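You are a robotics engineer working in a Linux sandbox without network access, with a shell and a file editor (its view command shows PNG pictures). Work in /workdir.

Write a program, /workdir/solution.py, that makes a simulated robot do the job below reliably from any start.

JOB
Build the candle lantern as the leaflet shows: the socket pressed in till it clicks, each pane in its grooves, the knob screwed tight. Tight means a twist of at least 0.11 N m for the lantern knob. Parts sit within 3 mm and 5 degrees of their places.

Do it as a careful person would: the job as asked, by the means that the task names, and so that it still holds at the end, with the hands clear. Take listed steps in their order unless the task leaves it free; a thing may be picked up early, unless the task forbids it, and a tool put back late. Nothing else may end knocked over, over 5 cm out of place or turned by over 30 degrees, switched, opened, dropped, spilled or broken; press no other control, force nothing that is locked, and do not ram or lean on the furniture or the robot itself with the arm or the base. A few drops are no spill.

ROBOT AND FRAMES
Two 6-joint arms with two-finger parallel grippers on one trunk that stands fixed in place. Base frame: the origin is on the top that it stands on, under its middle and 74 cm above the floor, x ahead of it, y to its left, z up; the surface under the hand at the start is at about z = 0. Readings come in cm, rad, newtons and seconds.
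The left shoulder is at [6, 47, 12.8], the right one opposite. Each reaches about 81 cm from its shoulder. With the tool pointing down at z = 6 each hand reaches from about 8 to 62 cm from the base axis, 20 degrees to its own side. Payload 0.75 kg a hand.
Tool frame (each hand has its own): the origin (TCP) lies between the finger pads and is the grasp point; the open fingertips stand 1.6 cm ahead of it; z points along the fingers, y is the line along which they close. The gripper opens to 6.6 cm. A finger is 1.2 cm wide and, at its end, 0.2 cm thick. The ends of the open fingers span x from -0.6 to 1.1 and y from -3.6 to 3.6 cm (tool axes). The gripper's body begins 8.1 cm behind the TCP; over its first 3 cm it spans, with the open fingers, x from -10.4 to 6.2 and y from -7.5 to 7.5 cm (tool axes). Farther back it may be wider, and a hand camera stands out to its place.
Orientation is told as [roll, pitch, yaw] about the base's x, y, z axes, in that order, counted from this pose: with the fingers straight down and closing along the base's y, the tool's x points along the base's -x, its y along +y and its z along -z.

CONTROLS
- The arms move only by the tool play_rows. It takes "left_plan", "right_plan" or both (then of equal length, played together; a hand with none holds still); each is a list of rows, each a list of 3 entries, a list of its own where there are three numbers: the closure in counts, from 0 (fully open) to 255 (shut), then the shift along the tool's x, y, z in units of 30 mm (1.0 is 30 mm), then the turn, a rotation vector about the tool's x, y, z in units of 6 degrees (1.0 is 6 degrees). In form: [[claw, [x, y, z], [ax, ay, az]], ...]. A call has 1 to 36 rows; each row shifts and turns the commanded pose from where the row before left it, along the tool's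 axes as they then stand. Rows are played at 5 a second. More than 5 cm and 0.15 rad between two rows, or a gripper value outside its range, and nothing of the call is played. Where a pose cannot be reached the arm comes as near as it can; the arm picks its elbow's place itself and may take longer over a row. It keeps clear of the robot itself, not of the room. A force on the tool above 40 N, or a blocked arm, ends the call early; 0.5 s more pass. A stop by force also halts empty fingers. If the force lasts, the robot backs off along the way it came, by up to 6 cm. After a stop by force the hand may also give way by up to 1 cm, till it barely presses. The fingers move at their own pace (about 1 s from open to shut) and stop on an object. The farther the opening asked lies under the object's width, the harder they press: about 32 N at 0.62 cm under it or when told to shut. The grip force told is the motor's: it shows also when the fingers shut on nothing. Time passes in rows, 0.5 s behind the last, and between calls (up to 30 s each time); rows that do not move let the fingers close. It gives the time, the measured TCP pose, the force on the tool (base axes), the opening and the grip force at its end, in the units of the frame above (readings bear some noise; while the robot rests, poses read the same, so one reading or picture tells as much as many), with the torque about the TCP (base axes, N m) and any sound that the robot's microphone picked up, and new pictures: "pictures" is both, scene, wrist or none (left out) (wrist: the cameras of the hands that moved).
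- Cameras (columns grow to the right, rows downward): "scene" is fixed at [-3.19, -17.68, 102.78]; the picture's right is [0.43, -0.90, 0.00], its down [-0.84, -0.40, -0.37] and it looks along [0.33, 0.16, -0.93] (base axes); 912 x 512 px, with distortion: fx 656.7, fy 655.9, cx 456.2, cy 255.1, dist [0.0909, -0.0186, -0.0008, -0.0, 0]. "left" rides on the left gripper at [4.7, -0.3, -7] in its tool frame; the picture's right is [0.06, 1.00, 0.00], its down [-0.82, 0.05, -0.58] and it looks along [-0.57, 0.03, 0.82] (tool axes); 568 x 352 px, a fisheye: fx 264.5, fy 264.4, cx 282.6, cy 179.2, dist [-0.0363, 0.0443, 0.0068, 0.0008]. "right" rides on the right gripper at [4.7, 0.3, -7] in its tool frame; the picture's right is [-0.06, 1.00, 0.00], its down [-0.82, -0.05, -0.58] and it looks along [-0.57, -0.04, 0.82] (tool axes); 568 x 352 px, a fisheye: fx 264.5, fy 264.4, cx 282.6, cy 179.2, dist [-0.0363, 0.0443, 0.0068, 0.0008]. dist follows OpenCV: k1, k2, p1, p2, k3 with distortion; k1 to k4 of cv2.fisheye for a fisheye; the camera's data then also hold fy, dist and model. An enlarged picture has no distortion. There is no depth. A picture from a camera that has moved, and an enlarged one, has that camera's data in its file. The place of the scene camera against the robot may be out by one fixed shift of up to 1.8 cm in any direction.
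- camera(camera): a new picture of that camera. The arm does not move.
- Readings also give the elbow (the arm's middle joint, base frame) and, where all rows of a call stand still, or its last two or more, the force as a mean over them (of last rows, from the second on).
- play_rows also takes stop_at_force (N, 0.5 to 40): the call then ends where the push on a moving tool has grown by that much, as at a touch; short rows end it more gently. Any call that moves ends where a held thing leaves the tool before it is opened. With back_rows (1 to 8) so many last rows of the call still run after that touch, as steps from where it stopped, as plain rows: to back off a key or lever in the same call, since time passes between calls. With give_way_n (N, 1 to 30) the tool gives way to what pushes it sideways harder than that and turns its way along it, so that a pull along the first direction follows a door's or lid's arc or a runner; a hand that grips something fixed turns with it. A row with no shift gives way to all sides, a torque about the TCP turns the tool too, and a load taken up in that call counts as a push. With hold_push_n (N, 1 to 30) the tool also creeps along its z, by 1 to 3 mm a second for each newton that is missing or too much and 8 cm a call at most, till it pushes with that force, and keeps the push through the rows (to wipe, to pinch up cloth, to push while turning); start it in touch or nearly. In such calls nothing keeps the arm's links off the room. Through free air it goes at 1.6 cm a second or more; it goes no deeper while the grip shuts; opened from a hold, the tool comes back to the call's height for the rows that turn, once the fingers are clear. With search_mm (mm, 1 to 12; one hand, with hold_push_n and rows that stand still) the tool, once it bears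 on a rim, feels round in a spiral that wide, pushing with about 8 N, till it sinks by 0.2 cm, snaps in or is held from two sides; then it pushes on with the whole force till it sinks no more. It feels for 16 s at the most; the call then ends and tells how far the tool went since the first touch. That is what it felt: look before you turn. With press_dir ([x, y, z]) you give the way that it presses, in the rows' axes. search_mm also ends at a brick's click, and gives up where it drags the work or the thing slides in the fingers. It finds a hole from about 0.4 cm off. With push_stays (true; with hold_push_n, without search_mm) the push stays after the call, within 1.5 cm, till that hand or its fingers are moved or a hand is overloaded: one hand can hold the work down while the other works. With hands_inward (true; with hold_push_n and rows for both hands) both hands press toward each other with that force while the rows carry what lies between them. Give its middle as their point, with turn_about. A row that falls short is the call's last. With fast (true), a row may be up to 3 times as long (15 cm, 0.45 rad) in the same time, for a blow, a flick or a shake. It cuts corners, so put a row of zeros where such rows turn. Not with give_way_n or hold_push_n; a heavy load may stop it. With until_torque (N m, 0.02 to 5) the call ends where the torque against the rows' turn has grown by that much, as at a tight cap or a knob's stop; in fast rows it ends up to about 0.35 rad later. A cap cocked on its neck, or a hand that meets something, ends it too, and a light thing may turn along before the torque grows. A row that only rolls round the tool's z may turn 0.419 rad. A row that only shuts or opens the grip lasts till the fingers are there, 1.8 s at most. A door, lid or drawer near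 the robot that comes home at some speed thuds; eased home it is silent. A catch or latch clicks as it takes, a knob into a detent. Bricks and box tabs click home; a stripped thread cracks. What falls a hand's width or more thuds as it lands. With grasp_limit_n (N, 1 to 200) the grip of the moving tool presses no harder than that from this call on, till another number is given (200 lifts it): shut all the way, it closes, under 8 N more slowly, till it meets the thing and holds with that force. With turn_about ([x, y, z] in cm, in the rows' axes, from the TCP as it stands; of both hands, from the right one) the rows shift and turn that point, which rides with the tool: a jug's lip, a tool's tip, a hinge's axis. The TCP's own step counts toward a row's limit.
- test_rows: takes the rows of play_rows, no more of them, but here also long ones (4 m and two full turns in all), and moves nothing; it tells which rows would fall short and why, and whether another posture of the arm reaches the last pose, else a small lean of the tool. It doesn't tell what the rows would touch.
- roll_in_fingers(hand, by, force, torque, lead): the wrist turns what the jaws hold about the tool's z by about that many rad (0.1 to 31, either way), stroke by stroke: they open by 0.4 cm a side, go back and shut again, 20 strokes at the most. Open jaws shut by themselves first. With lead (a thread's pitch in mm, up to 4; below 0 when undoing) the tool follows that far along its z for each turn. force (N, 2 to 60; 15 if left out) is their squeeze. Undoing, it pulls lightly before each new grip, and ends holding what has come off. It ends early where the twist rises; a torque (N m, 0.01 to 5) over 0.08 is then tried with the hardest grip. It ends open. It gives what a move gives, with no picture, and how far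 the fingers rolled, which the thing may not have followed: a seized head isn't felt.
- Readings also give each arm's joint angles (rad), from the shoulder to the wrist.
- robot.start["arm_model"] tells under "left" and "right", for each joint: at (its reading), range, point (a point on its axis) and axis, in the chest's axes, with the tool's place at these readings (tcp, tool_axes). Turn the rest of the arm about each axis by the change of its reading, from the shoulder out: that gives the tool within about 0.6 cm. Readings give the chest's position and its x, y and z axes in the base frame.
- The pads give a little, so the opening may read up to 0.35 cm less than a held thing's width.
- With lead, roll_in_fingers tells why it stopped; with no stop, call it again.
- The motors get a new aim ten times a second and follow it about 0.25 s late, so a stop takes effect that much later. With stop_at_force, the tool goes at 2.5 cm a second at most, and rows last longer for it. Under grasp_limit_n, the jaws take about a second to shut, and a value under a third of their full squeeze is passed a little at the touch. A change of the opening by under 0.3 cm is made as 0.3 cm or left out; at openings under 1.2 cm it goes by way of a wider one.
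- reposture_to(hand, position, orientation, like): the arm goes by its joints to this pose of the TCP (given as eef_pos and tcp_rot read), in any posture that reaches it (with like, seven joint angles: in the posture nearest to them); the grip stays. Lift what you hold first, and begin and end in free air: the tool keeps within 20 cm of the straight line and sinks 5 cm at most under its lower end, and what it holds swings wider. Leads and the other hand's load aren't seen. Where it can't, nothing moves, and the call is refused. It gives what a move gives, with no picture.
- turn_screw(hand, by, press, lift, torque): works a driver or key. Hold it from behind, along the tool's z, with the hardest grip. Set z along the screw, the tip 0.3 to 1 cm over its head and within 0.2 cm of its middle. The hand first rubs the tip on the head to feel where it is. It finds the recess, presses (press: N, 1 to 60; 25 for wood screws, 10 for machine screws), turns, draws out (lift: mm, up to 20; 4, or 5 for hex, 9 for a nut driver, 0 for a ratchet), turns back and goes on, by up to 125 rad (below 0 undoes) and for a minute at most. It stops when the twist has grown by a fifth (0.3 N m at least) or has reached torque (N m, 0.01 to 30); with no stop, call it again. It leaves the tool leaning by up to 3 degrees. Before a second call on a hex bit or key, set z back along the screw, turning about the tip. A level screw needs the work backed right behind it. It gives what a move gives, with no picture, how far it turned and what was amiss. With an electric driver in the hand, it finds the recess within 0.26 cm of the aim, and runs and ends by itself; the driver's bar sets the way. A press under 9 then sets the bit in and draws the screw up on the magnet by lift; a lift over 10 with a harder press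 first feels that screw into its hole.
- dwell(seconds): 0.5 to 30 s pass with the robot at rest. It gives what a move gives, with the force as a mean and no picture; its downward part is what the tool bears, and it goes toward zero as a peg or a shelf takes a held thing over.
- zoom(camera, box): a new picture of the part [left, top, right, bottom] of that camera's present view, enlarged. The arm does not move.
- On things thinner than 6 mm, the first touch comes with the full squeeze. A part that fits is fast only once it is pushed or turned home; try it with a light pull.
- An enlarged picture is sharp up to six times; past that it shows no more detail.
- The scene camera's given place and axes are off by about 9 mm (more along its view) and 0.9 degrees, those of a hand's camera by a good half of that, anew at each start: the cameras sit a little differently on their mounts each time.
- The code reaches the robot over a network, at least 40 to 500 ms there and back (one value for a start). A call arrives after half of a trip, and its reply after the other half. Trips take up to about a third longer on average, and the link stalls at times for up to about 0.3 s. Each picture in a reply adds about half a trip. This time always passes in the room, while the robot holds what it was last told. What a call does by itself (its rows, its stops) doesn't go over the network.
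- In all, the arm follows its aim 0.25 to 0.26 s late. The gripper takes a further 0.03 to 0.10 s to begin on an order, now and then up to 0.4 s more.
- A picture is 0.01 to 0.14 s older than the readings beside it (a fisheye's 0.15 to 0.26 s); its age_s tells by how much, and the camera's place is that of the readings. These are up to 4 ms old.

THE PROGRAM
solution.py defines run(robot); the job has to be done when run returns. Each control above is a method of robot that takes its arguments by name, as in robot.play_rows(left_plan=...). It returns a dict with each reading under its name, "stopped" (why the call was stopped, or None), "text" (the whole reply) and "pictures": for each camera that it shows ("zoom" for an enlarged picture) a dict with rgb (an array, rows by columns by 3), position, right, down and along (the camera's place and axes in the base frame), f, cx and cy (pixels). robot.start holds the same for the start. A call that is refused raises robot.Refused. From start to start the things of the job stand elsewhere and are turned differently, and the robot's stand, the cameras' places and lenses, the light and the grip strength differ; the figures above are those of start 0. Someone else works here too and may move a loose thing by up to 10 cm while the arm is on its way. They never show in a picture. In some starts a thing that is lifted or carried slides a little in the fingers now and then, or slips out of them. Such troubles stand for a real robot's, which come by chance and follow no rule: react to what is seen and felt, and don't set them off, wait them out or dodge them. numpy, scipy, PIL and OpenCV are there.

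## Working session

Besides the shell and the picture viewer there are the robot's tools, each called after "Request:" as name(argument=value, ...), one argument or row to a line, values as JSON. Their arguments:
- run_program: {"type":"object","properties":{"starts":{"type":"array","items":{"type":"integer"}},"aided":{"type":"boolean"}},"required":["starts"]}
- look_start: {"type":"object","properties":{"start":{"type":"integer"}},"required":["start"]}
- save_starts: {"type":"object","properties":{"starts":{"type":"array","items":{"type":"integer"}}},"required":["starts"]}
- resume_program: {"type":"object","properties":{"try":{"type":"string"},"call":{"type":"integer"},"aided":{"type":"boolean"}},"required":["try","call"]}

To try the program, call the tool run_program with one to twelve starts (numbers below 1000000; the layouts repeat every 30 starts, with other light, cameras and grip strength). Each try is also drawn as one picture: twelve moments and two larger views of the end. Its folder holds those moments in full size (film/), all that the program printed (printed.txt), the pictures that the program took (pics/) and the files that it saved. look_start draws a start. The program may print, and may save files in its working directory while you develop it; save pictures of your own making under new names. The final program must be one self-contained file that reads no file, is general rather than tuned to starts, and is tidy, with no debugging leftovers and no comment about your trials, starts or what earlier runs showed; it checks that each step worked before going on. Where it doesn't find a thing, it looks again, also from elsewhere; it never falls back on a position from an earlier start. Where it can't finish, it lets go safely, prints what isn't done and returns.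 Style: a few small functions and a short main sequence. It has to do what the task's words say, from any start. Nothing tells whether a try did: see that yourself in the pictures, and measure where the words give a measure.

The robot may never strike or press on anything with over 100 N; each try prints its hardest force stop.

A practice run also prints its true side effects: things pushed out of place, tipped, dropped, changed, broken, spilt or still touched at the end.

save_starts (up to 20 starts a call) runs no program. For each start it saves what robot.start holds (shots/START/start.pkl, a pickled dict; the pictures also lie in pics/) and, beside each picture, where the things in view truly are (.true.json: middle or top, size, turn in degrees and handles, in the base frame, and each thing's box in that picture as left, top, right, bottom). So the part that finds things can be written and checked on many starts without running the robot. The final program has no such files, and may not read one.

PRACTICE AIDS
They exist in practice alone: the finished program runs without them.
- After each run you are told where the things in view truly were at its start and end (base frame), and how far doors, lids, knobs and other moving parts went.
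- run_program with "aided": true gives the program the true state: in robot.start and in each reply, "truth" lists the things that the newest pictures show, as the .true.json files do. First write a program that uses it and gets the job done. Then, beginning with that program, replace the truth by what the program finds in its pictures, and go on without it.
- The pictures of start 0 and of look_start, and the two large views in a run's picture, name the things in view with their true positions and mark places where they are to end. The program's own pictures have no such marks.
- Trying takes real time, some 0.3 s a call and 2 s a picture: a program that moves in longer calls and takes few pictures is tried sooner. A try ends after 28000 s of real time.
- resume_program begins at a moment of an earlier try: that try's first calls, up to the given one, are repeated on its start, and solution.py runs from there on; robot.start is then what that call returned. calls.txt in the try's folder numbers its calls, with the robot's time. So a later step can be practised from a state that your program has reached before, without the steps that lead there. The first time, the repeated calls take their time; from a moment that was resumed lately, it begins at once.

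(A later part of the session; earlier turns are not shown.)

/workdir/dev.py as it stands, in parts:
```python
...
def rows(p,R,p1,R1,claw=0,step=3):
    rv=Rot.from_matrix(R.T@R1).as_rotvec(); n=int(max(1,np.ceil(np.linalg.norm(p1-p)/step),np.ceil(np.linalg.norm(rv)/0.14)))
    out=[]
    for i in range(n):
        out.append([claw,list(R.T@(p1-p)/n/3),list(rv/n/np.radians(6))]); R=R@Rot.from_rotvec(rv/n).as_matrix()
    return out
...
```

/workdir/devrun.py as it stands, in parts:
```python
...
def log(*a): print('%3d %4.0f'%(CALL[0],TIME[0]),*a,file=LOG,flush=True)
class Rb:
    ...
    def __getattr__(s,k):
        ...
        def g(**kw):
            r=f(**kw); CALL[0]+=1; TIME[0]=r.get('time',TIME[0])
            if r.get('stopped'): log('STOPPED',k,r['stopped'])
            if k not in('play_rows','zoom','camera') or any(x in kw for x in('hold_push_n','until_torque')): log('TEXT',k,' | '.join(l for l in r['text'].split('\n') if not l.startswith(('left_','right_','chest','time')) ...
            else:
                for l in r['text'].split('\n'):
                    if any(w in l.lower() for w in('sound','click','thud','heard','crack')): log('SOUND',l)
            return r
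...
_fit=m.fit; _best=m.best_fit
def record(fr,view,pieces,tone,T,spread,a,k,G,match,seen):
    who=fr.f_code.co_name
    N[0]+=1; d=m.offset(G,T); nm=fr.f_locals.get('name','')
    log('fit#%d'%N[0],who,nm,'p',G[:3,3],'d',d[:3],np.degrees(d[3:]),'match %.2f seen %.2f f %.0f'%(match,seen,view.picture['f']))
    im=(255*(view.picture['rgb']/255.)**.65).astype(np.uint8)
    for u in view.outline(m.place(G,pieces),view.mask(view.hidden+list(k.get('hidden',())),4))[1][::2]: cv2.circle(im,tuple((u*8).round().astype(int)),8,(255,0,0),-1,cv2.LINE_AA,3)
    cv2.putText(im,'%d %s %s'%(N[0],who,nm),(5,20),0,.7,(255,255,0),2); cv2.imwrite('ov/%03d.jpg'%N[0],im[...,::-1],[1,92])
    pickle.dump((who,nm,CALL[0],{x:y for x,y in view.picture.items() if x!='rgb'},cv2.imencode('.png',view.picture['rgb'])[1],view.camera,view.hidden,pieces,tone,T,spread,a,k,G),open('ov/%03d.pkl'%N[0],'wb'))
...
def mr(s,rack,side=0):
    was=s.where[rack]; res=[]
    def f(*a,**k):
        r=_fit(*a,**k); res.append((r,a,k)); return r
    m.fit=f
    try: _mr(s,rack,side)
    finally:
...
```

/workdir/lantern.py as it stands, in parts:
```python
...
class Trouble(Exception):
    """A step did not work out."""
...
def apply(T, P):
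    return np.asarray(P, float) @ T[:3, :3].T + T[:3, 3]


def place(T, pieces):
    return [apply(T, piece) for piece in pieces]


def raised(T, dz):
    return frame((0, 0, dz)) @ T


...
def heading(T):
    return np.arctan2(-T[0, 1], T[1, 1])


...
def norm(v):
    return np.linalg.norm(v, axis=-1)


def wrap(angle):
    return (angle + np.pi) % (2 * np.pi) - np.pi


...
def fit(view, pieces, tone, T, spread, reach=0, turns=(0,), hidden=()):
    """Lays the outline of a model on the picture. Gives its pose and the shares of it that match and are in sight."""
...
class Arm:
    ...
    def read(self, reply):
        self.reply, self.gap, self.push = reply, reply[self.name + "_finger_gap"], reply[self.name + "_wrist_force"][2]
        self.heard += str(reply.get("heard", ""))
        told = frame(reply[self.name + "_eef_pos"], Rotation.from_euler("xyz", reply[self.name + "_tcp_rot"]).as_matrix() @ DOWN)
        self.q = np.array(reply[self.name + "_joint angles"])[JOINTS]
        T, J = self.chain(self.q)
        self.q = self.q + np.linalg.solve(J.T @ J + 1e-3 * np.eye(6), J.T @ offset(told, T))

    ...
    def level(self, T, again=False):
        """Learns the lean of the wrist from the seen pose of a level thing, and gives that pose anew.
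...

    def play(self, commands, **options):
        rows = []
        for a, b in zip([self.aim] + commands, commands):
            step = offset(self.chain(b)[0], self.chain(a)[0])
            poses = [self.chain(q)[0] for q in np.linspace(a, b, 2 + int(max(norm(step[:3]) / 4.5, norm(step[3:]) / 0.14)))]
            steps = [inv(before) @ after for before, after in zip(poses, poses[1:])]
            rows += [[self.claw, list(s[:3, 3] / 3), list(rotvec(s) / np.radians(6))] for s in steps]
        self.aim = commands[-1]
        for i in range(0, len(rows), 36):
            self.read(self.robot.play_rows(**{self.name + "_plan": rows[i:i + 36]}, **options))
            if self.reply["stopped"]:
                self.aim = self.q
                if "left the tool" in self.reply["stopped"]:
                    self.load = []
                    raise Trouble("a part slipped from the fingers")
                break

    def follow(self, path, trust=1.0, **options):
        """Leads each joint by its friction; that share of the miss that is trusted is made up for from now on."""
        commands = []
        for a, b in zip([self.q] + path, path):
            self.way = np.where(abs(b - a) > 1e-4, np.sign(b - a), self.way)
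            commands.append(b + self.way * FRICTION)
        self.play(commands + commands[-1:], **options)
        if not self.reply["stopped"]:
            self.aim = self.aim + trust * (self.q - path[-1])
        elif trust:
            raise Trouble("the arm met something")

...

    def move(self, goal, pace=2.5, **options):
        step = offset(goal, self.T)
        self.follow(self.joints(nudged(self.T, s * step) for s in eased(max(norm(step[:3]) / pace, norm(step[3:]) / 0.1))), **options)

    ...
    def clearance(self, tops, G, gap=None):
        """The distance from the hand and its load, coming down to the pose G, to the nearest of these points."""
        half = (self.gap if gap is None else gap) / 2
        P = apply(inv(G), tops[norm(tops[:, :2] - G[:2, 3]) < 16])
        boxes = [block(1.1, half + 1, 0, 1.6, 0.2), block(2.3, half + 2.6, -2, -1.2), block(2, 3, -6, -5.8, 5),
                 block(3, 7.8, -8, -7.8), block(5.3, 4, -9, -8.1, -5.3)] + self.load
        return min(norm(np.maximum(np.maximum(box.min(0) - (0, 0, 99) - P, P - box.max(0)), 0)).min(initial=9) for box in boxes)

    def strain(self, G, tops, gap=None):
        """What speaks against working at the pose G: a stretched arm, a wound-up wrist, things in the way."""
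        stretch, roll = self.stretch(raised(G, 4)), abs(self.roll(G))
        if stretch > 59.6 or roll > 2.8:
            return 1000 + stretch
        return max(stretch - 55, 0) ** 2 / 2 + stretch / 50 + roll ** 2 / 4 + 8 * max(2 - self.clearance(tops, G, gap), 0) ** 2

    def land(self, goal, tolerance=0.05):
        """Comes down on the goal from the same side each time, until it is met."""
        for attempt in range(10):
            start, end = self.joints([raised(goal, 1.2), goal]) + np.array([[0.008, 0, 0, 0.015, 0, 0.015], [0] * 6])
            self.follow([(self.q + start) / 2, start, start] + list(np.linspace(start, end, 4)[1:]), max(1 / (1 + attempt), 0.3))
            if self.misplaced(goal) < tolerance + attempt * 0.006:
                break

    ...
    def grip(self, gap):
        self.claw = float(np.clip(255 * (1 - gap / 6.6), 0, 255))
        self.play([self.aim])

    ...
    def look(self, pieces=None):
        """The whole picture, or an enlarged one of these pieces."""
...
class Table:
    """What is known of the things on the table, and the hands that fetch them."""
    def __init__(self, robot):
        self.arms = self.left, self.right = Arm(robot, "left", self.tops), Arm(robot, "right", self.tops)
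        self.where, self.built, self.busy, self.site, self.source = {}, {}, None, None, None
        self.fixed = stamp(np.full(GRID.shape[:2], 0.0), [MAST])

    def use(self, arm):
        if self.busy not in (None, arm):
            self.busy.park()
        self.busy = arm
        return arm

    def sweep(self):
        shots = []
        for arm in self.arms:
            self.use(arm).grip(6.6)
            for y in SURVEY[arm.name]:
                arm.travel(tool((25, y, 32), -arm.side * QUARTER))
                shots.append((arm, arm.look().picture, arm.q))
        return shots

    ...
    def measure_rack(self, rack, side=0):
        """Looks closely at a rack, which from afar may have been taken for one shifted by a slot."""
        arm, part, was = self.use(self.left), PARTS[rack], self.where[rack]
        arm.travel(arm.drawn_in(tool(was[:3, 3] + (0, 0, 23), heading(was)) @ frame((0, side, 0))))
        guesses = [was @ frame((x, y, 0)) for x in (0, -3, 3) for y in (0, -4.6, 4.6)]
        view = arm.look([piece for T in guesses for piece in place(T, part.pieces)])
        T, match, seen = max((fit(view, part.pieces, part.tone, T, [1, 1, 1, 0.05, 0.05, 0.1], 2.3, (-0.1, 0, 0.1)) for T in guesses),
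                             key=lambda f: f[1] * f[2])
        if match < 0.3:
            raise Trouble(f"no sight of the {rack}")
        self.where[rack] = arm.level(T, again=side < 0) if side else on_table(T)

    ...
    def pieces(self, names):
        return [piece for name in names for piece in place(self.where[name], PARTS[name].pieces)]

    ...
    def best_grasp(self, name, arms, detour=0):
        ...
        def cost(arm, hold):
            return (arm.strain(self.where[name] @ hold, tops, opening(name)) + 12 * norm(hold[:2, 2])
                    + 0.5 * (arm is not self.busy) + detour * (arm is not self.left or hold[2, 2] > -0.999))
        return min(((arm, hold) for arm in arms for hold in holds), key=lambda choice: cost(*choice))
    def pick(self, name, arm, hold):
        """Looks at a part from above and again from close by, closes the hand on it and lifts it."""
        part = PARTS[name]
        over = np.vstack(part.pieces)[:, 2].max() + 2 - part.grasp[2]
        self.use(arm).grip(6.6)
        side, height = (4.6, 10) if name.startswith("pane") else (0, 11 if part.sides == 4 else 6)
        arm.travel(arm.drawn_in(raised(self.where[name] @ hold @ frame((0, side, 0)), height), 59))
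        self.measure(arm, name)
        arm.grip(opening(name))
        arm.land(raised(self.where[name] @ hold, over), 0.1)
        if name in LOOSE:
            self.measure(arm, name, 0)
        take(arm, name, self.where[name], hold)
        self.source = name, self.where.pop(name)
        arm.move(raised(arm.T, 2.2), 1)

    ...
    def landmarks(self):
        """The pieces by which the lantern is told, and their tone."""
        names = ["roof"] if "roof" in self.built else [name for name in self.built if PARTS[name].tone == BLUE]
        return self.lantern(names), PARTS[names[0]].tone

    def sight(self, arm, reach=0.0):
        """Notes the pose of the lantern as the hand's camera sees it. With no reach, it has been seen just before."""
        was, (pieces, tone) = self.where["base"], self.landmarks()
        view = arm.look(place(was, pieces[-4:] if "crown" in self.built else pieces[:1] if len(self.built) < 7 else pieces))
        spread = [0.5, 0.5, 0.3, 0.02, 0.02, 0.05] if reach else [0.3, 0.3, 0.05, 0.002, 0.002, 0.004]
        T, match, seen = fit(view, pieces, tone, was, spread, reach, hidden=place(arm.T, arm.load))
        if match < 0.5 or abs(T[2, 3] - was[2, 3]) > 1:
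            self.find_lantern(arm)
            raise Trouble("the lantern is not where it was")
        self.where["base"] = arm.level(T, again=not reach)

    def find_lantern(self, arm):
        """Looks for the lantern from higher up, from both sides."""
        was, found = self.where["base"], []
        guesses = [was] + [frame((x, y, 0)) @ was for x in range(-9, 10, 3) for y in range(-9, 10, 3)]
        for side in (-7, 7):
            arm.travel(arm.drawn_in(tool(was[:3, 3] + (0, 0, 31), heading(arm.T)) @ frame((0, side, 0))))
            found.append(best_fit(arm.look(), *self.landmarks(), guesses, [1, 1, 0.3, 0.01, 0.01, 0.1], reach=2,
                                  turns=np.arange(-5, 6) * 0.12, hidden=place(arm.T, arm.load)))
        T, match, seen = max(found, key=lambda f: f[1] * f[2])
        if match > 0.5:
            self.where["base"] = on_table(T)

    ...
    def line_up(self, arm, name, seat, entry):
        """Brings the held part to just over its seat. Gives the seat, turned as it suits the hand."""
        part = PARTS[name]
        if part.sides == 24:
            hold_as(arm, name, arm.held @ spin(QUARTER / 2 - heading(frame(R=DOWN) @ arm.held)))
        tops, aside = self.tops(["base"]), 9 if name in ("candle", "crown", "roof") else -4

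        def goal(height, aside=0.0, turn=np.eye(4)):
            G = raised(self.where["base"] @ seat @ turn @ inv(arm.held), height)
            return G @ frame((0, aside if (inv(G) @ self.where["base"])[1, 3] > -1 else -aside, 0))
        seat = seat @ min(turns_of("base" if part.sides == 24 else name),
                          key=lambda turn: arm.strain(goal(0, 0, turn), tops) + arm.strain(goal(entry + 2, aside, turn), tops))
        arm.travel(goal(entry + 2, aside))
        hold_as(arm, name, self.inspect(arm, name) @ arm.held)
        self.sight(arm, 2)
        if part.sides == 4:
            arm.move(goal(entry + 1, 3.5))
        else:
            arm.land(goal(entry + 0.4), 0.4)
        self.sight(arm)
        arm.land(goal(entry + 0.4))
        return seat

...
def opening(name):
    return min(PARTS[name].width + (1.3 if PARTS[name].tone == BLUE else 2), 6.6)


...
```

View /workdir/tmp/a.png

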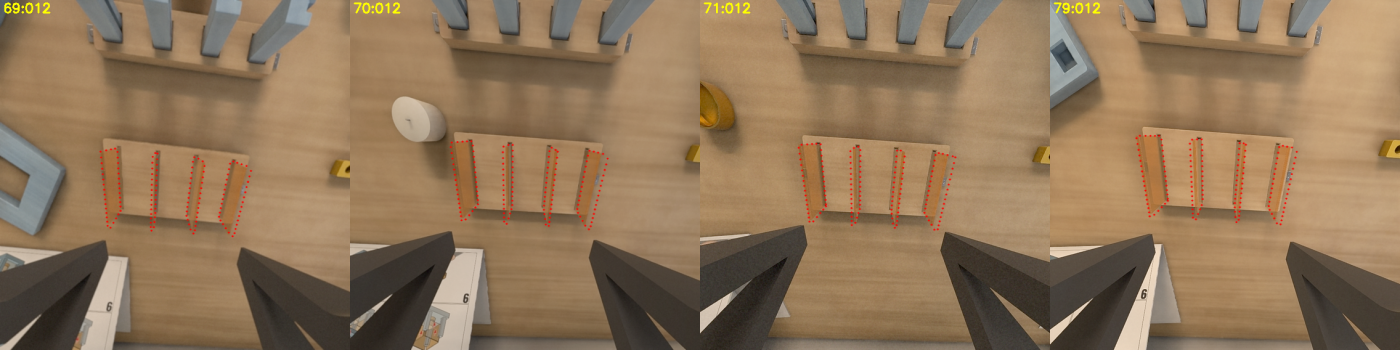

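```bash
cd /workdir && python - <<'E'
s=open('lantern.py').read()
def rep(a,b):
    global s
    assert s.count(a)==1,(s.count(a),a)
    s=s.replace(a,b)
def between(a,b,new):
    global s
    i=s.index(a); j=s.index(b,i); s=s[:i]+new+s[j:]
between("        T, match, seen = max((fit(view, part.pieces, part.tone, T, [1, 1, 1,","        if match < 0.3:",
'''        fits = [fit(view, part.pieces, part.tone, T, [1, 1, 1, 0.05, 0.05, 0.1], 2.3, (-0.1, 0, 0.1)) for T in guesses]

        def weakest(T):
            return min(np.prod(fit(view, [piece], part.tone, T, [0.3, 0.3, 0.3, 0.05, 0.01, 0.02], 0.6)[1:]) for piece in part.pieces)
        T, match, seen = max(fits, key=lambda f: f[1] * f[2] + weakest(f[0]))
''')
rep("        if match < 0.3:\n            raise Trouble(f\"no sight of the {rack}\")","        if match < 0.25:\n            raise Trouble(f\"no sight of the {rack}\")")
# falling short
rep('''            if self.reply["stopped"]:
                self.aim = self.q
                if "left the tool" in self.reply["stopped"]:
                    self.load = []
                    raise Trouble("a part slipped from the fingers")
                break
''','''            if self.reply["stopped"] or "out of reach" in self.reply["text"]:
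                self.aim = self.q
                if "left the tool" in str(self.reply["stopped"]):
                    self.load = []
                    raise Trouble("a part slipped from the fingers")
                return False
        return True
''')
rep('''    def play(self, commands, **options):
''','''    def play(self, commands):
        """Plays a list of joint commands as rows. Tells whether they ran to their end."""
''')
rep('rows[i:i + 36]}, **options))','rows[i:i + 36]}))')
rep("def follow(self, path, trust=1.0, **options):","def follow(self, path, trust=1.0):")
rep('''        self.play(commands + commands[-1:], **options)
        if not self.reply["stopped"]:
''','''        if self.play(commands + commands[-1:]):
''')
rep('raise Trouble("the arm met something")','raise Trouble("the arm did not get through")')
rep("def move(self, goal, pace=2.5, **options):","def move(self, goal, pace=2.5, trust=1.0):")
rep("norm(step[3:]) / 0.1))), **options)","norm(step[3:]) / 0.1))), trust)")
between('        """What speaks against working','    def land(','''        """What speaks against working at the pose G: a stretched or folded arm, a wound-up wrist, things in the way."""
        stretch, roll = self.stretch(raised(G, 4)), self.roll(G)
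        if stretch > 59.6 or abs(roll) > 2.8:
            return 1000 + stretch
        folded = max(19.5 - norm((apply(G, (0, 0, -8)) - self.shoulder)[:2]), 0) * (0.5 + 4 * (roll + 0.25) ** 2)
        return max(stretch - 55, 0) ** 2 / 2 + stretch / 50 + folded + roll ** 2 / 4 + 8 * max(2 - self.clearance(tops, G, gap), 0) ** 2

''')
# vary retries
rep("self.where, self.built, self.busy, self.site, self.source = {}, {}, None, None, None","self.where, self.built, self.failed, self.busy, self.site, self.source = {}, {}, [], None, None, None")
rep('''            return (arm.strain(self.where[name] @ hold, tops, opening(name)) + 12 * norm(hold[:2, 2])
''','''            G = self.where[name] @ hold
            return (arm.strain(G, tops, opening(name)) + 12 * norm(hold[:2, 2]) + sum(abs(wrap(heading(G) - yaw)) < 0.4 for yaw in self.failed)
''')
rep('''        self.use(arm).grip(6.6)
        side, height''','''        self.failed.append(heading(self.where[name] @ hold))
        self.use(arm).grip(6.6)
        side, height''')
rep("        self.source = name, self.where.pop(name)\n","        self.source, self.failed = (name, self.where.pop(name)), []\n")
# sight
between("    def sight(self","    def find_lantern(",'''    def sight(self, arm, again=False):
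        """Notes the pose of the lantern as the hand's camera sees it; if again, it has been seen just before."""
        was, (pieces, tone) = self.where["base"], self.landmarks()
        view = arm.look(place(was, pieces[-4:] if "crown" in self.built else pieces[:1] if len(self.built) < 7 else pieces))
        spread = [0.3, 0.3, 0.05, 0.002, 0.002, 0.004] if again else [0.5, 0.5, 0.3, 0.02, 0.02, 0.05]
        T, match, seen = max((fit(view, pieces, tone, was, spread, reach, hidden=place(arm.T, arm.load)) for reach in (0, 2)),
                             key=lambda f: f[1])
        if match < 0.5 or abs(T[2, 3] - was[2, 3]) > 1:
            self.find_lantern(arm)
            raise Trouble("the lantern is not where it was")
        self.where["base"] = arm.level(T, again)

''')
rep("        self.sight(arm, 2)\n","        self.sight(arm)\n")
rep("        self.sight(arm)\n        arm.land(goal(entry + 0.4))","        self.sight(arm, again=True)\n        arm.land(goal(entry + 0.4))")
rep("        self.sight(arm)\n        floor","        self.sight(arm, again=True)\n        floor")
open('lantern.py','w').write(s)
d=open('devrun.py').read()
d=d.replace("""            if r.get('stopped'): log(""","""            if 'out of reach' in r.get('text',''): log('SHORT',[l for l in r['text'].split('\\n') if 'out of reach' in l])
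            if r.get('stopped'): log(""")
d+='''
_sg=m.Table.sight
def sight(s,arm,again=False):
    res=[]
    def f(*a,**k):
        r=_fit(*a,**k); res.append((r,a,k))
        if len(res)==2:
            q,a,k=max(res,key=lambda r:r[0][1]); record(FR,a[0],a[1],a[2],a[3],a[4],a[5:],k,*q); m.fit=fit
        return r
    FR=sys._getframe(0); m.fit=f
    try: _sg(s,arm,again)
    finally: m.fit=fit
m.Table.sight=sight
'''
d=d.replace("""    def f(*a,**k):
        r=_fit(*a,**k); res.append((r,a,k)); return r""","""    def f(*a,**k):
        r=_fit(*a,**k)
        if len(a[1])>1: res.append((r,a,k))
        return r""")
open('devrun.py','w').write(d)
E
python -c "import lantern, devrun" && rm -rf ov log.txt; grep -n "trust=\|\.play(" lantern.py | cut -c1-140; cat tmp/sum.py | head -30; python tmp/sum.py 038
```

```text
406:    def follow(self, path, trust=1.0):
412:        if self.play(commands + commands[-1:]):
425:    def move(self, goal, pace=2.5, trust=1.0):
492:        self.play(list(self.aim + np.outer([0.25, 0.5, 0.75, 1, 1], step)))
502:        self.play([self.aim])
756:        arm.move(arm.drawn_in(raised(arm.T, 3), 59.5), trust=0)
792:        arm.move(raised(goal, -0.3), 1, trust=0)
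889:            arm.move(raised(home, height), 0.6, trust=0)
892:        arm.move(raised(home, -0.15 if name.startswith("pane") else -0.5), 0.6, trust=0)
918:            arm.move(raised(home, entry + 1), 1, trust=0)
946:                arm.move(raised(floor, -depth), 0.6, trust=0)
971:    arm.move(goal, 1, trust=0)
973:        arm.move(raised(goal, np.clip(goal[2, 3] - arm.T[2, 3], -0.3, 0.3)), trust=0)
import sys,glob,re
for d in sorted(glob.glob('/workdir/runs/%s*'%sys.argv[1])):
    o=[];nm=''
    for l in open(d+'/log.txt'):
        w=l.split()
        if len(w)<3: continue
        if w[2]=='PICK':
            nm=w[3]+(w[4] if w[4].isdigit() else ''); o.append('|'+nm[:4]+nm[4:][-1:]*nm[-1].isdigit()+('R' if ' right ' in l else ''))
        elif w[2]=='DEPTH': o.append(w[3])
        elif w[2]=='MISSED': o.append('MISS@%s(%s,%s)'%(w[0],w[3],w[5]))
        elif w[2]=='TROUBLE': o.append('!!@%s '%w[0]+re.sub(r'\s+',' ',l[l.index("(")+1:].strip()))
        elif w[2]=='FLAT': o.append('flat' if w[-1]=='True' else 'NOTFLAT')
        elif w[2]=='BREAK': o.append('B'+w[3])
        elif w[2]=='SOUND': o.append(w[-1])
        elif w[2]=='TEXT' and 'rolled' in l: o.append('r'+l.split('rolled: ')[1][:4]+('S' if 'stopped' in l else ''))
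        elif w[2]=='STOPPED' and 'left the tool' not in l and 'torque asked' not in l: o.append('STOP@%s %s'%(w[0],' '.join(w[3:16])))
        elif w[2]=='END' or 'Traceback' in l: o.append(l.strip())
    print(d[14:],' '.join(o))
038_start69 |base |sock !!@79 'the fingers landed on something') left [13.11 33.11 5.88] 6.2 |sock !!@101 'the fingers landed on something') left [12.92 33.17 5.86] 6.2 |sock !!@123 'the fingers landed on something') left [13.14 33.02 5.28] 6.2 |sock !!@145 'the fingers landed on something') left [12.93 33.11 5.54] 6.2 |sock !!@167 'the fingers landed on something') left [12.96 33.18 6. ] 6.2 |sock !!@189 'the fingers landed on something') left [13.09 33.06 5.29] 6.2 |sock !!@211 'the fingers landed on something') left [13.03 33.11 5.64] 6.2 |sock !!@233 'the fingers landed on something') left [13.05 33.12 5.75] 6.2 |sock !!@255 'the fingers landed on something') left [12.78 33.28 6.19] 6.2 |sock 278  524 END real 508 cpu 40
038_start70 |sock |base thud !!@74 'a part slipped from the fingers') left [ 4.61 22.42 12.22] 0.0 |base |sock snap -0.14 |cand -0.13 |post1 -0.15 |post2 -0.12 |post3 -0.15 |post4 -0.11 |pane1 -0.02 |pane2 -0.06 |pane3 -0.06 |pane4 -0.06 |crowR |crow -0.16 flat |roofR !!@391 'a part slipped from the fingers') right [21.36 -4.73 12.77] 0.0 |roofR |roof -0.01 flat |cowlR |cowl -0.05 |knobR |knob -0.18 r18.3 r15.8 r4.74S r0.57S r-0.0S B0.11 r-0.5 B0.14 r0.69S r0.14S 520 1298 END real 1468 cpu 68
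038_start71 |cand |base |sock snap -0.10 |cand -0.10 |post1 -0.14 |post2 -0.09 |post3 -0.08 |post4 -0.11 |pane1 0.05 |pane2 0.02 |pane3 -0.01 |pane4 -0.03 |crowR |crow -0.07 flat |roofR |roof !!@381 'the roof is not where it was') left [20.24 -0.18 6.44] 5.18 |roof 0.02 flat |cowlR |cowl 0.03 |knobR |knob -0.00 r18.3 r15.7 r4.22S r0.47S r0.0 S B0.11 r0.0 S B0.14 r-0.5 B0.17 r0.20S r0.43S 494 1128 END real 1363 cpu 67
038_start79 |base |sock |sock snap -0.10 |candR |cand !!@146 'the lantern is not where it was') left [13.32 25.6 31.02] 3.42 !!@156 'the lantern is not where it was') left [13.37 25.66 30.92] 3.42 !!@166 'the lantern is not where it was') left [13.14 25.97 31.22] 3.42 !!@176 'the lantern is not where it was') left [13.11 25.98 30.99] 3.42 !!@186 'the lantern is not where it was') left [12.96 26.01 31.02] 3.42 !!@196 'the lantern is not where it was') left [12.85 25.82 31.1 ] 3.42 !!@206 'the lantern is not where it was') left [13.21 25.51 31.26] 3.42 !!@216 'the lantern is not where it was') left [13.04 25.78 31.25] 3.42 !!@226 'the lantern is not where it was') left [13.31 25.69 31.01] 3.42 242  451 END real 552 cpu 60
```

```bash
cd /workdir && cp lantern.py tmp/lantern_v5.py
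```

```text
(no output)
```

Request:
run_program(
  starts=[69,79,72,73,74,75,76,77],
)

```text
start 69: the program ran to its end; ended at 1125 s after 468 calls; force stops 0; side effects: none; picture: runs/040_start69/film.png
truly, at the start (base frame, cm): lantern base middle [17.4, -5.7, 1.1], turned -42.0 degrees; votive candle middle [14.6, 16.9, 2.9], turned 108.0 degrees; grooved post middle [20.5, 23.9, 5.5], turned 90.0 degrees; amber pane middle [33.5, 23.8, 4.4], turned 0.0 degrees; grooved post middle [20.5, 19.3, 5.5], turned 90.0 degrees; amber pane middle [33.5, 19.4, 4.4], turned 0.0 degrees; grooved post middle [20.5, 14.7, 5.5], turned 90.0 degrees; amber pane middle [33.5, 14.8, 4.4], turned 0.0 degrees; grooved post middle [20.5, 10.1, 5.5], turned 90.0 degrees; amber pane middle [33.5, 10.0, 4.4], turned 0.0 degrees; crown frame middle [34.9, -5.2, 0.9], turned -123.0 degrees; lantern roof middle [24.8, -47.9, 3.4], turned -37.0 degrees; copper cowl middle [35.4, -35.3, 0.8], turned 80.0 degrees; candle socket middle [13.5, 33.3, 1.3], turned -38.0 degrees; lantern knob middle [45.5, -49.1, 1.2], turned 49.0 degrees; lantern leaflet middle [55.4, -10.9, 13.3], turned -91.0 degrees
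truly, at the end (base frame, cm): lantern base middle [1.1, 20.8, 1.1], turned -57.0 degrees; votive candle middle [1.1, 20.7, 4.3], turned 5.0 degrees; grooved post middle [6.7, 19.6, 6.0], turned 124.0 degrees; amber pane middle [3.4, 17.4, 6.1], turned -147.0 degrees; grooved post middle [2.3, 26.3, 6.0], turned -147.0 degrees; amber pane middle [4.5, 22.9, 6.1], turned -57.0 degrees; grooved post middle [-4.4, 21.9, 6.0], turned -57.0 degrees; amber pane middle [-1.0, 24.1, 6.1], turned -147.0 degrees; grooved post middle [0.0, 15.2, 6.0], turned 34.0 degrees; amber pane middle [-2.2, 18.6, 6.1], turned -57.0 degrees; crown frame middle [1.2, 20.8, 11.1], turned -57.0 degrees; lantern roof middle [1.2, 20.8, 14.7], turned 35.0 degrees; copper cowl middle [1.2, 20.7, 16.5], turned 102.0 degrees; candle socket middle [1.2, 20.8, 2.3], turned -50.0 degrees; lantern knob middle [1.2, 20.8, 18.4], turned 77.0 degrees; wick bridge middle [29.5, 49.0, 0.8], turned -90.0 degrees
pane 2: the pane 2 does not go in
cowl: the cowl does not go in
The lantern is built.

start 79: the program ran to its end; ended at 1188 s after 524 calls; force stops 0; side effects: none; picture: runs/040_start79/film.png
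truly, at the start (base frame, cm): lantern base middle [27.4, 6.3, 1.1], turned -64.0 degrees; votive candle middle [37.5, -20.7, 2.9], turned -52.0 degrees; grooved post middle [25.5, 33.9, 5.5], turned 90.0 degrees; amber pane middle [38.5, 33.8, 4.4], turned 0.0 degrees; grooved post middle [25.5, 29.3, 5.5], turned 90.0 degrees; amber pane middle [38.5, 29.4, 4.4], turned 0.0 degrees; grooved post middle [25.5, 24.7, 5.5], turned 90.0 degrees; amber pane middle [38.5, 24.8, 4.4], turned 0.0 degrees; grooved post middle [25.5, 20.1, 5.5], turned 90.0 degrees; amber pane middle [38.5, 20.0, 4.4], turned 0.0 degrees; crown frame middle [19.8, -18.3, 0.9], turned 148.0 degrees; lantern roof middle [24.0, -38.1, 3.4], turned -51.0 degrees; copper cowl middle [57.4, -31.3, 0.8], turned 21.0 degrees; candle socket middle [41.3, -0.6, 1.3], turned -79.0 degrees; lantern knob middle [41.8, -27.8, 1.2], turned 21.0 degrees; lantern leaflet middle [61.1, -2.1, 13.3], turned -85.0 degrees
truly, at the end (base frame, cm): lantern base middle [13.2, 18.3, 1.1], turned -124.0 degrees; votive candle middle [13.2, 18.3, 4.3], turned 36.0 degrees; grooved post middle [14.2, 12.7, 6.0], turned 56.0 degrees; amber pane middle [10.9, 15.0, 6.1], turned -35.0 degrees; grooved post middle [18.8, 19.3, 6.0], turned 146.0 degrees; amber pane middle [16.5, 16.0, 6.1], turned -125.0 degrees; grooved post middle [12.2, 23.9, 6.0], turned -124.0 degrees; amber pane middle [15.5, 21.6, 6.1], turned -35.0 degrees; grooved post middle [7.6, 17.3, 6.0], turned -35.0 degrees; amber pane middle [9.9, 20.6, 6.1], turned -125.0 degrees; crown frame middle [13.2, 18.3, 11.1], turned 145.0 degrees; lantern roof middle [13.2, 18.3, 14.7], turned -34.0 degrees; copper cowl middle [13.3, 18.3, 16.5], turned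 48.0 degrees; candle socket middle [13.2, 18.3, 2.3], turned -50.0 degrees; lantern knob middle [13.2, 18.3, 18.4], turned 10.0 degrees; pouring pan middle [26.5, 59.0, 1.1], turned -90.0 degrees
The lantern is built.

start 72: the program ran to its end; ended at 1228 s after 566 calls; force stops 0; side effects: none; picture: runs/040_start72/film.png
truly, at the start (base frame, cm): lantern base middle [27.3, -4.8, 1.1], turned -102.0 degrees; votive candle middle [-1.1, 24.4, 2.9], turned 35.0 degrees; grooved post middle [20.5, 28.9, 5.5], turned 90.0 degrees; amber pane middle [33.5, 28.8, 4.4], turned 0.0 degrees; grooved post middle [20.5, 24.3, 5.5], turned 90.0 degrees; amber pane middle [33.5, 24.4, 4.4], turned 0.0 degrees; grooved post middle [20.5, 19.7, 5.5], turned 90.0 degrees; amber pane middle [33.5, 19.8, 4.4], turned 0.0 degrees; grooved post middle [20.5, 15.1, 5.5], turned 90.0 degrees; amber pane middle [33.5, 15.0, 4.4], turned 0.0 degrees; crown frame middle [9.3, -20.2, 0.9], turned 115.0 degrees; lantern roof middle [31.6, -42.4, 3.4], turned 125.0 degrees; copper cowl middle [30.8, -23.3, 0.8], turned 5.0 degrees; candle socket middle [23.0, -18.1, 1.3], turned -12.0 degrees; lantern knob middle [38.6, -9.5, 1.2], turned -89.0 degrees; lantern leaflet middle [53.2, -14.5, 13.3], turned -93.0 degrees
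truly, at the end (base frame, cm): lantern base middle [7.0, 18.1, 1.1], turned -130.0 degrees; votive candle middle [7.0, 18.1, 4.3], turned -35.0 degrees; grooved post middle [12.5, 18.5, 6.0], turned 140.0 degrees; amber pane middle [9.9, 15.4, 6.2], turned -130.0 degrees; grooved post middle [6.2, 23.6, 6.0], turned -130.0 degrees; amber pane middle [9.4, 21.0, 6.1], turned -40.0 degrees; grooved post middle [-3.3, 12.7, 0.8], turned -39.0 degrees; grooved post middle [7.2, 12.4, 6.0], turned 50.0 degrees; amber pane middle [1.2, 11.8, 2.1], turned -40.0 degrees; crown frame middle [6.3, 17.9, 11.2], turned 50.0 degrees; lantern roof middle [5.9, 17.8, 14.7], turned -130.0 degrees; copper cowl middle [5.7, 17.8, 16.5], turned 26.0 degrees; candle socket middle [7.0, 18.1, 2.3], turned -9.0 degrees; lantern knob middle [5.5, 17.8, 18.5], turned 142.0 degrees; wick bridge middle [29.5, 54.0, 0.8], turned -90.0 degrees; pouring pan middle [21.5, 54.0, 1.1], turned -90.0 degrees
pane 1: the pane 1 does not go in
pane 4: the pane 4 does not go in
roof: a part slipped from the fingers
knob: the knob did not come tight
Stopped: no sight of the knob. Not done: knob

start 73: the program ran to its end; ended at 1182 s after 485 calls; force stops 0; side effects: none; picture: runs/040_start73/film.png
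truly, at the start (base frame, cm): lantern base middle [26.0, -0.5, 1.1], turned 172.0 degrees; votive candle middle [1.2, 34.3, 2.9], turned -82.0 degrees; grooved post middle [20.5, 33.9, 5.5], turned 90.0 degrees; amber pane middle [33.5, 33.8, 4.4], turned 0.0 degrees; grooved post middle [20.5, 29.3, 5.5], turned 90.0 degrees; amber pane middle [33.5, 29.4, 4.4], turned 0.0 degrees; grooved post middle [20.5, 24.7, 5.5], turned 90.0 degrees; amber pane middle [33.5, 24.8, 4.4], turned 0.0 degrees; grooved post middle [20.5, 20.1, 5.5], turned 90.0 degrees; amber pane middle [33.5, 20.0, 4.4], turned 0.0 degrees; crown frame middle [21.2, -18.4, 0.9], turned 4.0 degrees; lantern roof middle [23.3, -36.5, 3.4], turned 37.0 degrees; copper cowl middle [37.9, -20.0, 0.8], turned 178.0 degrees; candle socket middle [25.6, 13.6, 1.3], turned -158.0 degrees; lantern knob middle [32.5, -14.2, 1.2], turned -76.0 degrees; lantern leaflet middle [55.4, 4.8, 13.3], turned -85.0 degrees
truly, at the end (base frame, cm): lantern base middle [8.1, 20.3, 1.1], turned 137.0 degrees; votive candle middle [8.1, 20.3, 4.3], turned -170.0 degrees; grooved post middle [13.8, 20.4, 6.0], turned 137.0 degrees; amber pane middle [11.0, 17.5, 6.1], turned -134.0 degrees; grooved post middle [8.0, 26.0, 6.0], turned -134.0 degrees; amber pane middle [10.9, 23.2, 6.1], turned -44.0 degrees; grooved post middle [2.4, 20.2, 6.0], turned -44.0 degrees; amber pane middle [5.2, 23.1, 6.1], turned -134.0 degrees; grooved post middle [8.3, 14.6, 6.0], turned 46.0 degrees; amber pane middle [5.4, 17.4, 6.1], turned -44.0 degrees; crown frame middle [8.1, 20.3, 11.1], turned 46.0 degrees; lantern roof middle [8.2, 20.3, 14.7], turned 136.0 degrees; copper cowl middle [8.3, 20.3, 16.5], turned -165.0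 degrees; candle socket middle [8.1, 20.3, 2.3], turned 113.0 degrees; lantern knob middle [8.2, 20.3, 18.4], turned -84.0 degrees; wick bridge middle [29.5, 59.0, 0.8], turned -90.0 degrees
candle: the candle is not where it was
post 1: the post 1 does not go in
The lantern is built.

start 74: the program ran to its end; ended at 1156 s after 517 calls; force stops 0; side effects: none; picture: runs/040_start74/film.png
truly, at the start (base frame, cm): lantern base middle [36.1, -4.8, 1.1], turned -104.0 degrees; votive candle middle [16.4, -3.7, 2.9], turned -146.0 degrees; grooved post middle [25.5, 23.9, 5.5], turned 90.0 degrees; amber pane middle [38.5, 23.8, 4.4], turned 0.0 degrees; grooved post middle [25.5, 19.3, 5.5], turned 90.0 degrees; amber pane middle [38.5, 19.4, 4.4], turned 0.0 degrees; grooved post middle [25.5, 14.7, 5.5], turned 90.0 degrees; amber pane middle [38.5, 14.8, 4.4], turned 0.0 degrees; grooved post middle [25.5, 10.1, 5.5], turned 90.0 degrees; amber pane middle [38.5, 10.0, 4.4], turned 0.0 degrees; crown frame middle [23.0, -27.1, 0.9], turned 167.0 degrees; lantern roof middle [35.3, -54.5, 3.4], turned 22.0 degrees; copper cowl middle [36.9, -26.3, 0.8], turned -177.0 degrees; candle socket middle [20.6, 29.9, 1.3], turned 91.0 degrees; lantern knob middle [43.7, -16.4, 1.2], turned 167.0 degrees; lantern leaflet middle [62.3, -10.1, 13.3], turned -92.0 degrees
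truly, at the end (base frame, cm): lantern base middle [12.4, 17.6, 1.1], turned 143.0 degrees; votive candle middle [12.4, 17.6, 4.3], turned -62.0 degrees; grooved post middle [13.0, 11.7, 6.0], turned 53.0 degrees; amber pane middle [9.9, 14.1, 6.1], turned -37.0 degrees; grooved post middle [18.1, 18.5, 6.0], turned 143.0 degrees; amber pane middle [15.6, 15.1, 6.1], turned -127.0 degrees; grooved post middle [6.6, 16.6, 6.0], turned -37.0 degrees; amber pane middle [9.2, 19.9, 6.1], turned -127.0 degrees; crown frame middle [12.1, 17.0, 11.5], turned -128.0 degrees; lantern roof middle [11.9, 16.7, 15.1], turned 142.0 degrees; copper cowl middle [11.7, 16.6, 16.8], turned -149.0 degrees; candle socket middle [12.4, 17.6, 2.3], turned -170.0 degrees; lantern knob middle [11.7, 16.4, 18.8], turned 152.0 degrees; pouring pan middle [26.5, 49.0, 1.1], turned -90.0 degrees; wick bridge middle [34.5, 49.0, 0.8], turned -90.0 degrees; thumb nut middle [42.0, 58.0, 0.8], turned -90.0 degrees
base: the base is not where it was
crown: a part slipped from the fingers
crown: the lantern is not where it was
The lantern is built.

start 75: the program ran to its end; ended at 1109 s after 500 calls; force stops 0; side effects: none; picture: runs/040_start75/film.png
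truly, at the start (base frame, cm): lantern base middle [33.4, -7.4, 1.1], turned -67.0 degrees; votive candle middle [20.9, -2.8, 2.9], turned -130.0 degrees; grooved post middle [20.5, 28.9, 5.5], turned 90.0 degrees; amber pane middle [33.5, 28.8, 4.4], turned 0.0 degrees; grooved post middle [20.5, 24.3, 5.5], turned 90.0 degrees; amber pane middle [33.5, 24.4, 4.4], turned 0.0 degrees; grooved post middle [20.5, 19.7, 5.5], turned 90.0 degrees; amber pane middle [33.5, 19.8, 4.4], turned 0.0 degrees; grooved post middle [20.5, 15.1, 5.5], turned 90.0 degrees; amber pane middle [33.5, 15.0, 4.4], turned 0.0 degrees; crown frame middle [8.7, -24.2, 0.9], turned 67.0 degrees; lantern roof middle [39.3, -22.5, 3.4], turned 88.0 degrees; copper cowl middle [52.9, -34.7, 0.8], turned -146.0 degrees; candle socket middle [11.3, 19.7, 1.3], turned 170.0 degrees; lantern knob middle [32.9, -37.0, 1.2], turned -70.0 degrees; lantern leaflet middle [57.7, -7.2, 13.3], turned -91.0 degrees
truly, at the end (base frame, cm): lantern base middle [1.3, 21.3, 1.1], turned 35.0 degrees; votive candle middle [1.4, 21.2, 4.3], turned -154.0 degrees; grooved post middle [2.4, 26.8, 6.0], turned -145.0 degrees; amber pane middle [4.7, 23.5, 6.1], turned -56.0 degrees; grooved post middle [-4.3, 22.3, 6.0], turned -56.0 degrees; amber pane middle [-0.9, 24.6, 6.1], turned -146.0 degrees; grooved post middle [0.3, 15.7, 6.0], turned 35.0 degrees; amber pane middle [-2.0, 19.0, 6.1], turned -56.0 degrees; grooved post middle [6.9, 20.2, 6.0], turned 125.0 degrees; amber pane middle [3.6, 17.9, 6.1], turned -146.0 degrees; crown frame middle [1.4, 21.2, 11.1], turned -55.0 degrees; lantern roof middle [1.3, 21.2, 14.7], turned 126.0 degrees; copper cowl middle [1.4, 21.2, 16.5], turned -78.0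 degrees; candle socket middle [1.3, 21.3, 2.3], turned 157.0 degrees; lantern knob middle [1.4, 21.2, 18.4], turned -54.0 degrees; wick bridge middle [29.5, 54.0, 0.8], turned -90.0 degrees
socket: the socket is not where it was
The lantern is built.

start 76: the program ran to its end; ended at 1340 s after 543 calls; force stops 0; side effects: none; picture: runs/040_start76/film.png
truly, at the start (base frame, cm): lantern base middle [34.8, -7.1, 1.1], turned -34.0 degrees; votive candle middle [22.9, -2.3, 2.9], turned 150.0 degrees; grooved post middle [25.5, 33.9, 5.5], turned 90.0 degrees; amber pane middle [38.5, 33.8, 4.4], turned 0.0 degrees; grooved post middle [25.5, 29.3, 5.5], turned 90.0 degrees; amber pane middle [38.5, 29.4, 4.4], turned 0.0 degrees; grooved post middle [25.5, 24.7, 5.5], turned 90.0 degrees; amber pane middle [38.5, 24.8, 4.4], turned 0.0 degrees; grooved post middle [25.5, 20.1, 5.5], turned 90.0 degrees; amber pane middle [38.5, 20.0, 4.4], turned 0.0 degrees; crown frame middle [31.0, -25.3, 0.9], turned -18.0 degrees; lantern roof middle [22.2, -40.3, 3.4], turned 2.0 degrees; copper cowl middle [44.4, -26.4, 0.8], turned 69.0 degrees; candle socket middle [31.0, 9.4, 1.3], turned -83.0 degrees; lantern knob middle [54.7, -34.7, 1.2], turned 169.0 degrees; lantern leaflet middle [61.5, -9.6, 13.3], turned -87.0 degrees
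truly, at the end (base frame, cm): lantern base middle [12.9, 18.0, 1.1], turned -81.0 degrees; votive candle middle [12.8, 18.0, 4.3], turned -170.0 degrees; grooved post middle [17.4, 14.6, 6.0], turned 98.0 degrees; amber pane middle [13.4, 14.0, 6.1], turned -172.0 degrees; grooved post middle [16.2, 22.5, 6.0], turned -171.0 degrees; amber pane middle [16.8, 18.5, 6.1], turned -82.0 degrees; grooved post middle [8.3, 21.3, 6.0], turned -82.0 degrees; amber pane middle [12.3, 21.9, 6.1], turned -172.0 degrees; grooved post middle [9.5, 13.4, 6.0], turned 9.0 degrees; amber pane middle [8.9, 17.4, 6.1], turned -82.0 degrees; crown frame middle [12.9, 18.0, 11.1], turned 8.0 degrees; lantern roof middle [12.8, 18.0, 14.7], turned -82.0 degrees; copper cowl middle [12.9, 18.0, 16.5], turned 12.0 degrees; candle socket middle [12.9, 18.0, 2.3], turned -149.0 degrees; lantern knob middle [12.8, 18.0, 18.4], turned 125.0 degrees; pouring pan middle [26.5, 59.0, 1.1], turned -90.0 degrees
knob: the knob is not where it was
The lantern is built.

start 77: the program ran to its end; ended at 1251 s after 541 calls; force stops 0; side effects: none; picture: runs/040_start77/film.png
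truly, at the start (base frame, cm): lantern base middle [20.0, -11.1, 1.1], turned -61.0 degrees; votive candle middle [39.5, -20.0, 2.9], turned 20.0 degrees; grooved post middle [25.5, 23.9, 5.5], turned 90.0 degrees; amber pane middle [38.5, 23.8, 4.4], turned 0.0 degrees; grooved post middle [25.5, 19.3, 5.5], turned 90.0 degrees; amber pane middle [38.5, 19.4, 4.4], turned 0.0 degrees; grooved post middle [25.5, 14.7, 5.5], turned 90.0 degrees; amber pane middle [38.5, 14.8, 4.4], turned 0.0 degrees; grooved post middle [25.5, 10.1, 5.5], turned 90.0 degrees; amber pane middle [38.5, 10.0, 4.4], turned 0.0 degrees; crown frame middle [18.8, -29.3, 0.9], turned -129.0 degrees; lantern roof middle [45.9, -53.2, 3.4], turned 96.0 degrees; copper cowl middle [43.0, -5.1, 0.8], turned -59.0 degrees; candle socket middle [34.1, -0.6, 1.3], turned -99.0 degrees; lantern knob middle [31.9, -10.6, 1.2], turned -146.0 degrees; lantern leaflet middle [58.5, -18.5, 13.3], turned -90.0 degrees
truly, at the end (base frame, cm): lantern base middle [13.3, 17.9, 1.1], turned -37.0 degrees; crown frame middle [13.0, 17.6, 11.5], turned 143.0 degrees; lantern roof middle [12.8, 17.4, 15.1], turned -126.0 degrees; copper cowl middle [12.7, 17.3, 16.9], turned 19.0 degrees; lantern knob middle [12.6, 17.2, 18.8], turned 178.0 degrees; pouring pan middle [26.5, 49.0, 1.1], turned -90.0 degrees; wick bridge middle [34.5, 49.0, 0.8], turned -90.0 degrees; thumb nut middle [42.0, 58.0, 0.8], turned -90.0 degrees; thumb nut middle [42.0, 51.0, 0.8], turned -90.0 degrees; mould base middle [30.5, 77.0, 7.6], turned -90.0 degrees; mould leaflet middle [58.4, 77.0, 13.3], turned -90.0 degrees
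roof: the roof does not go in
roof: the lantern is not where it was
The lantern is built.
```

```bash
cd /workdir; python tmp/sum.py 040 | cut -c1-700
```

```text
040_start69 |base |sock snap -0.24 |cand -0.07 |post1 -0.15 |post2 -0.12 |post3 -0.13 |post4 -0.09 |pane1 0.04 |pane2 MISS@231(8.69,0.51) !!@232 'the pane 2 does not go in') left [ 4.58 24.07 19.66] 0.2 -0.08 |pane3 -0.07 |pane4 -0.07 |crow -0.22 flat |roofR |roof -0.10 flat |cowlR |cowl MISS@411(0.76,0.12) !!@412 'the cowl does not go in') left [ 1.45 20.88 21.35] 1.6 -0.01 |knobR |knob -0.12 r18.1 r15.8 r4.32S r0.96S 468 1125 END real 1127 cpu 68
040_start72 |cand |base |sockR |sock snap -0.14 |cand -0.19 |post1 -0.03 |post2 -0.17 |post3 -0.15 |post4 -0.09 |pane1 MISS@249(8.55,0.37) !!@250 'the pane 1 does not go in') left [10.47 16.92 20.16] 0.18 -0.02 |pane2 -0.05 |pane3 -0.17 |pane4 MISS@344(1.08,0.17) !!@345 'the pane 4 does not go in') left [ 3.51 16.68 20.58] 0.18 -0.01 |crowR |crow -0.05 flat |roofR |roof !!@428 'a part slipped from the fingers') left [21.21 -0.35 6.8 ] 0.5 |roof -0.00 flat |cowlR |cowl -0.00 |knobR |knob -0.08 r18.3 r15.8 STOP@532 roll_in_fingers the grip shut on nothing r4.41S !!@532 'the knob did not come tight') left [ 6.35 18.97 20.31] 0.0 566 1228 END real 1198 cpu 80
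040_start73 |base |sock snap -0.12 |cand !!@99 'the candle is not where it was') left [ 0.03 34.27 6.81] 5.6 |cand -0.17 |post1 MISS@144(0.94,0.22) !!@145 'the post 1 does not go in') left [13.2 20.46 13.36] 1.53 -0.18 |post2 -0.15 |post3 -0.20 |post4 -0.15 |pane1 0.00 |pane2 -0.01 |pane3 -0.03 |pane4 -0.07 |crowR |crow -0.11 flat |roofR |roof -0.03 flat |cowlR |cowl -0.02 |knobR |knob -0.13 r18.3 r15.7 r4.39S r0.45S 485 1182 END real 1173 cpu 77
040_start74 |cand |baseR !!@70 'the base is not where it was') right [32.75 -3.76 4.05] 4.9 |baseR |base |sock snap -0.20 |cand -0.11 |post1 -0.05 |post2 -0.09 |post3 -0.11 |post4 -0.12 |pane1 0.00 |pane2 -0.00 |pane3 -0.09 |pane4 -0.03 |crowR !!@342 'a part slipped from the fingers') right [ 19.28 -24.83 11.34] 0.0 |crowR |crow !!@381 'the lantern is not where it was') left [15.72 23.34 31.73] 2.89 -0.34 flat |roofR |roof -0.11 flat |cowlR |cowl -0.06 |knobR |knob -0.04 r18.5 r15.7 r4.92S r0.68S 517 1156 END real 1136 cpu 77
040_start75 |sock |base |sock !!@92 'the socket is not where it was') left [14.77 5.71 4.85] 6.19 |sock snap -0.19 |cand -0.06 |post1 -0.14 |post2 -0.08 |post3 -0.12 |post4 -0.15 |pane1 -0.04 |pane2 -0.01 |pane3 -0.05 |pane4 0.07 |crowR |crow -0.13 flat |roofR |roof 0.06 flat |cowlR |cowl -0.04 |knobR |knob -0.09 r18.3 r15.7 r4.62S r0.45S 500 1109 END real 1091 cpu 69
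040_start76 |sock |cand |baseR |base |sock snap -0.16 |cand -0.09 |post1 -0.14 |post2 -0.13 |post3 -0.19 |post4 -0.10 |pane1 -0.04 |pane2 -0.05 |pane3 0.00 |pane4 -0.07 |crowR |crow -0.07 flat |roofR |roof 0.01 flat |cowlR |cowl -0.10 |knobR !!@495 'the knob is not where it was') right [ 54.05 -33.6 7.8 ] 6.58 |knobR |knob -0.09 r18.3 r12.5 r9.63S r0.59S 543 1340 END real 1181 cpu 72
040_start77 |base |sock snap -0.13 |candR |cand -0.19 |post1 -0.14 |post2 -0.15 |post3 -0.13 |post4 -0.06 |pane1 -0.09 |pane2 0.01 |pane3 -0.06 |pane4 -0.05 |crowR |crow -0.17 flat |roofR |roof MISS@424(0.49,0.18) !!@425 'the roof does not go in') left [13.45 17.32 18.02] 3.08 !!@433 'the lantern is not where it was') left [19.84 19.36 31.3 ] 3.08 0.02 flat |cowlR |cowl -0.04 |knobR |knob -0.10 r18.3 r12.5 r8.58S r0.89S 541 1251 END real 1194 cpu 82
040_start79 |base |sock |sock snap -0.09 |candR |cand -0.15 |post1 -0.06 |post2 -0.07 |post3 -0.14 |post4 -0.15 |pane1 -0.05 |pane2 -0.04 |pane3 -0.06 |pane4 -0.07 |crowR |crow -0.09 flat |roofR |roof 0.03 flat |cowlR |cowl -0.05 |knobR |knob -0.13 r18.3 r15.7 r4.43S r0.52S 524 1188 END real 1112 cpu 70
```

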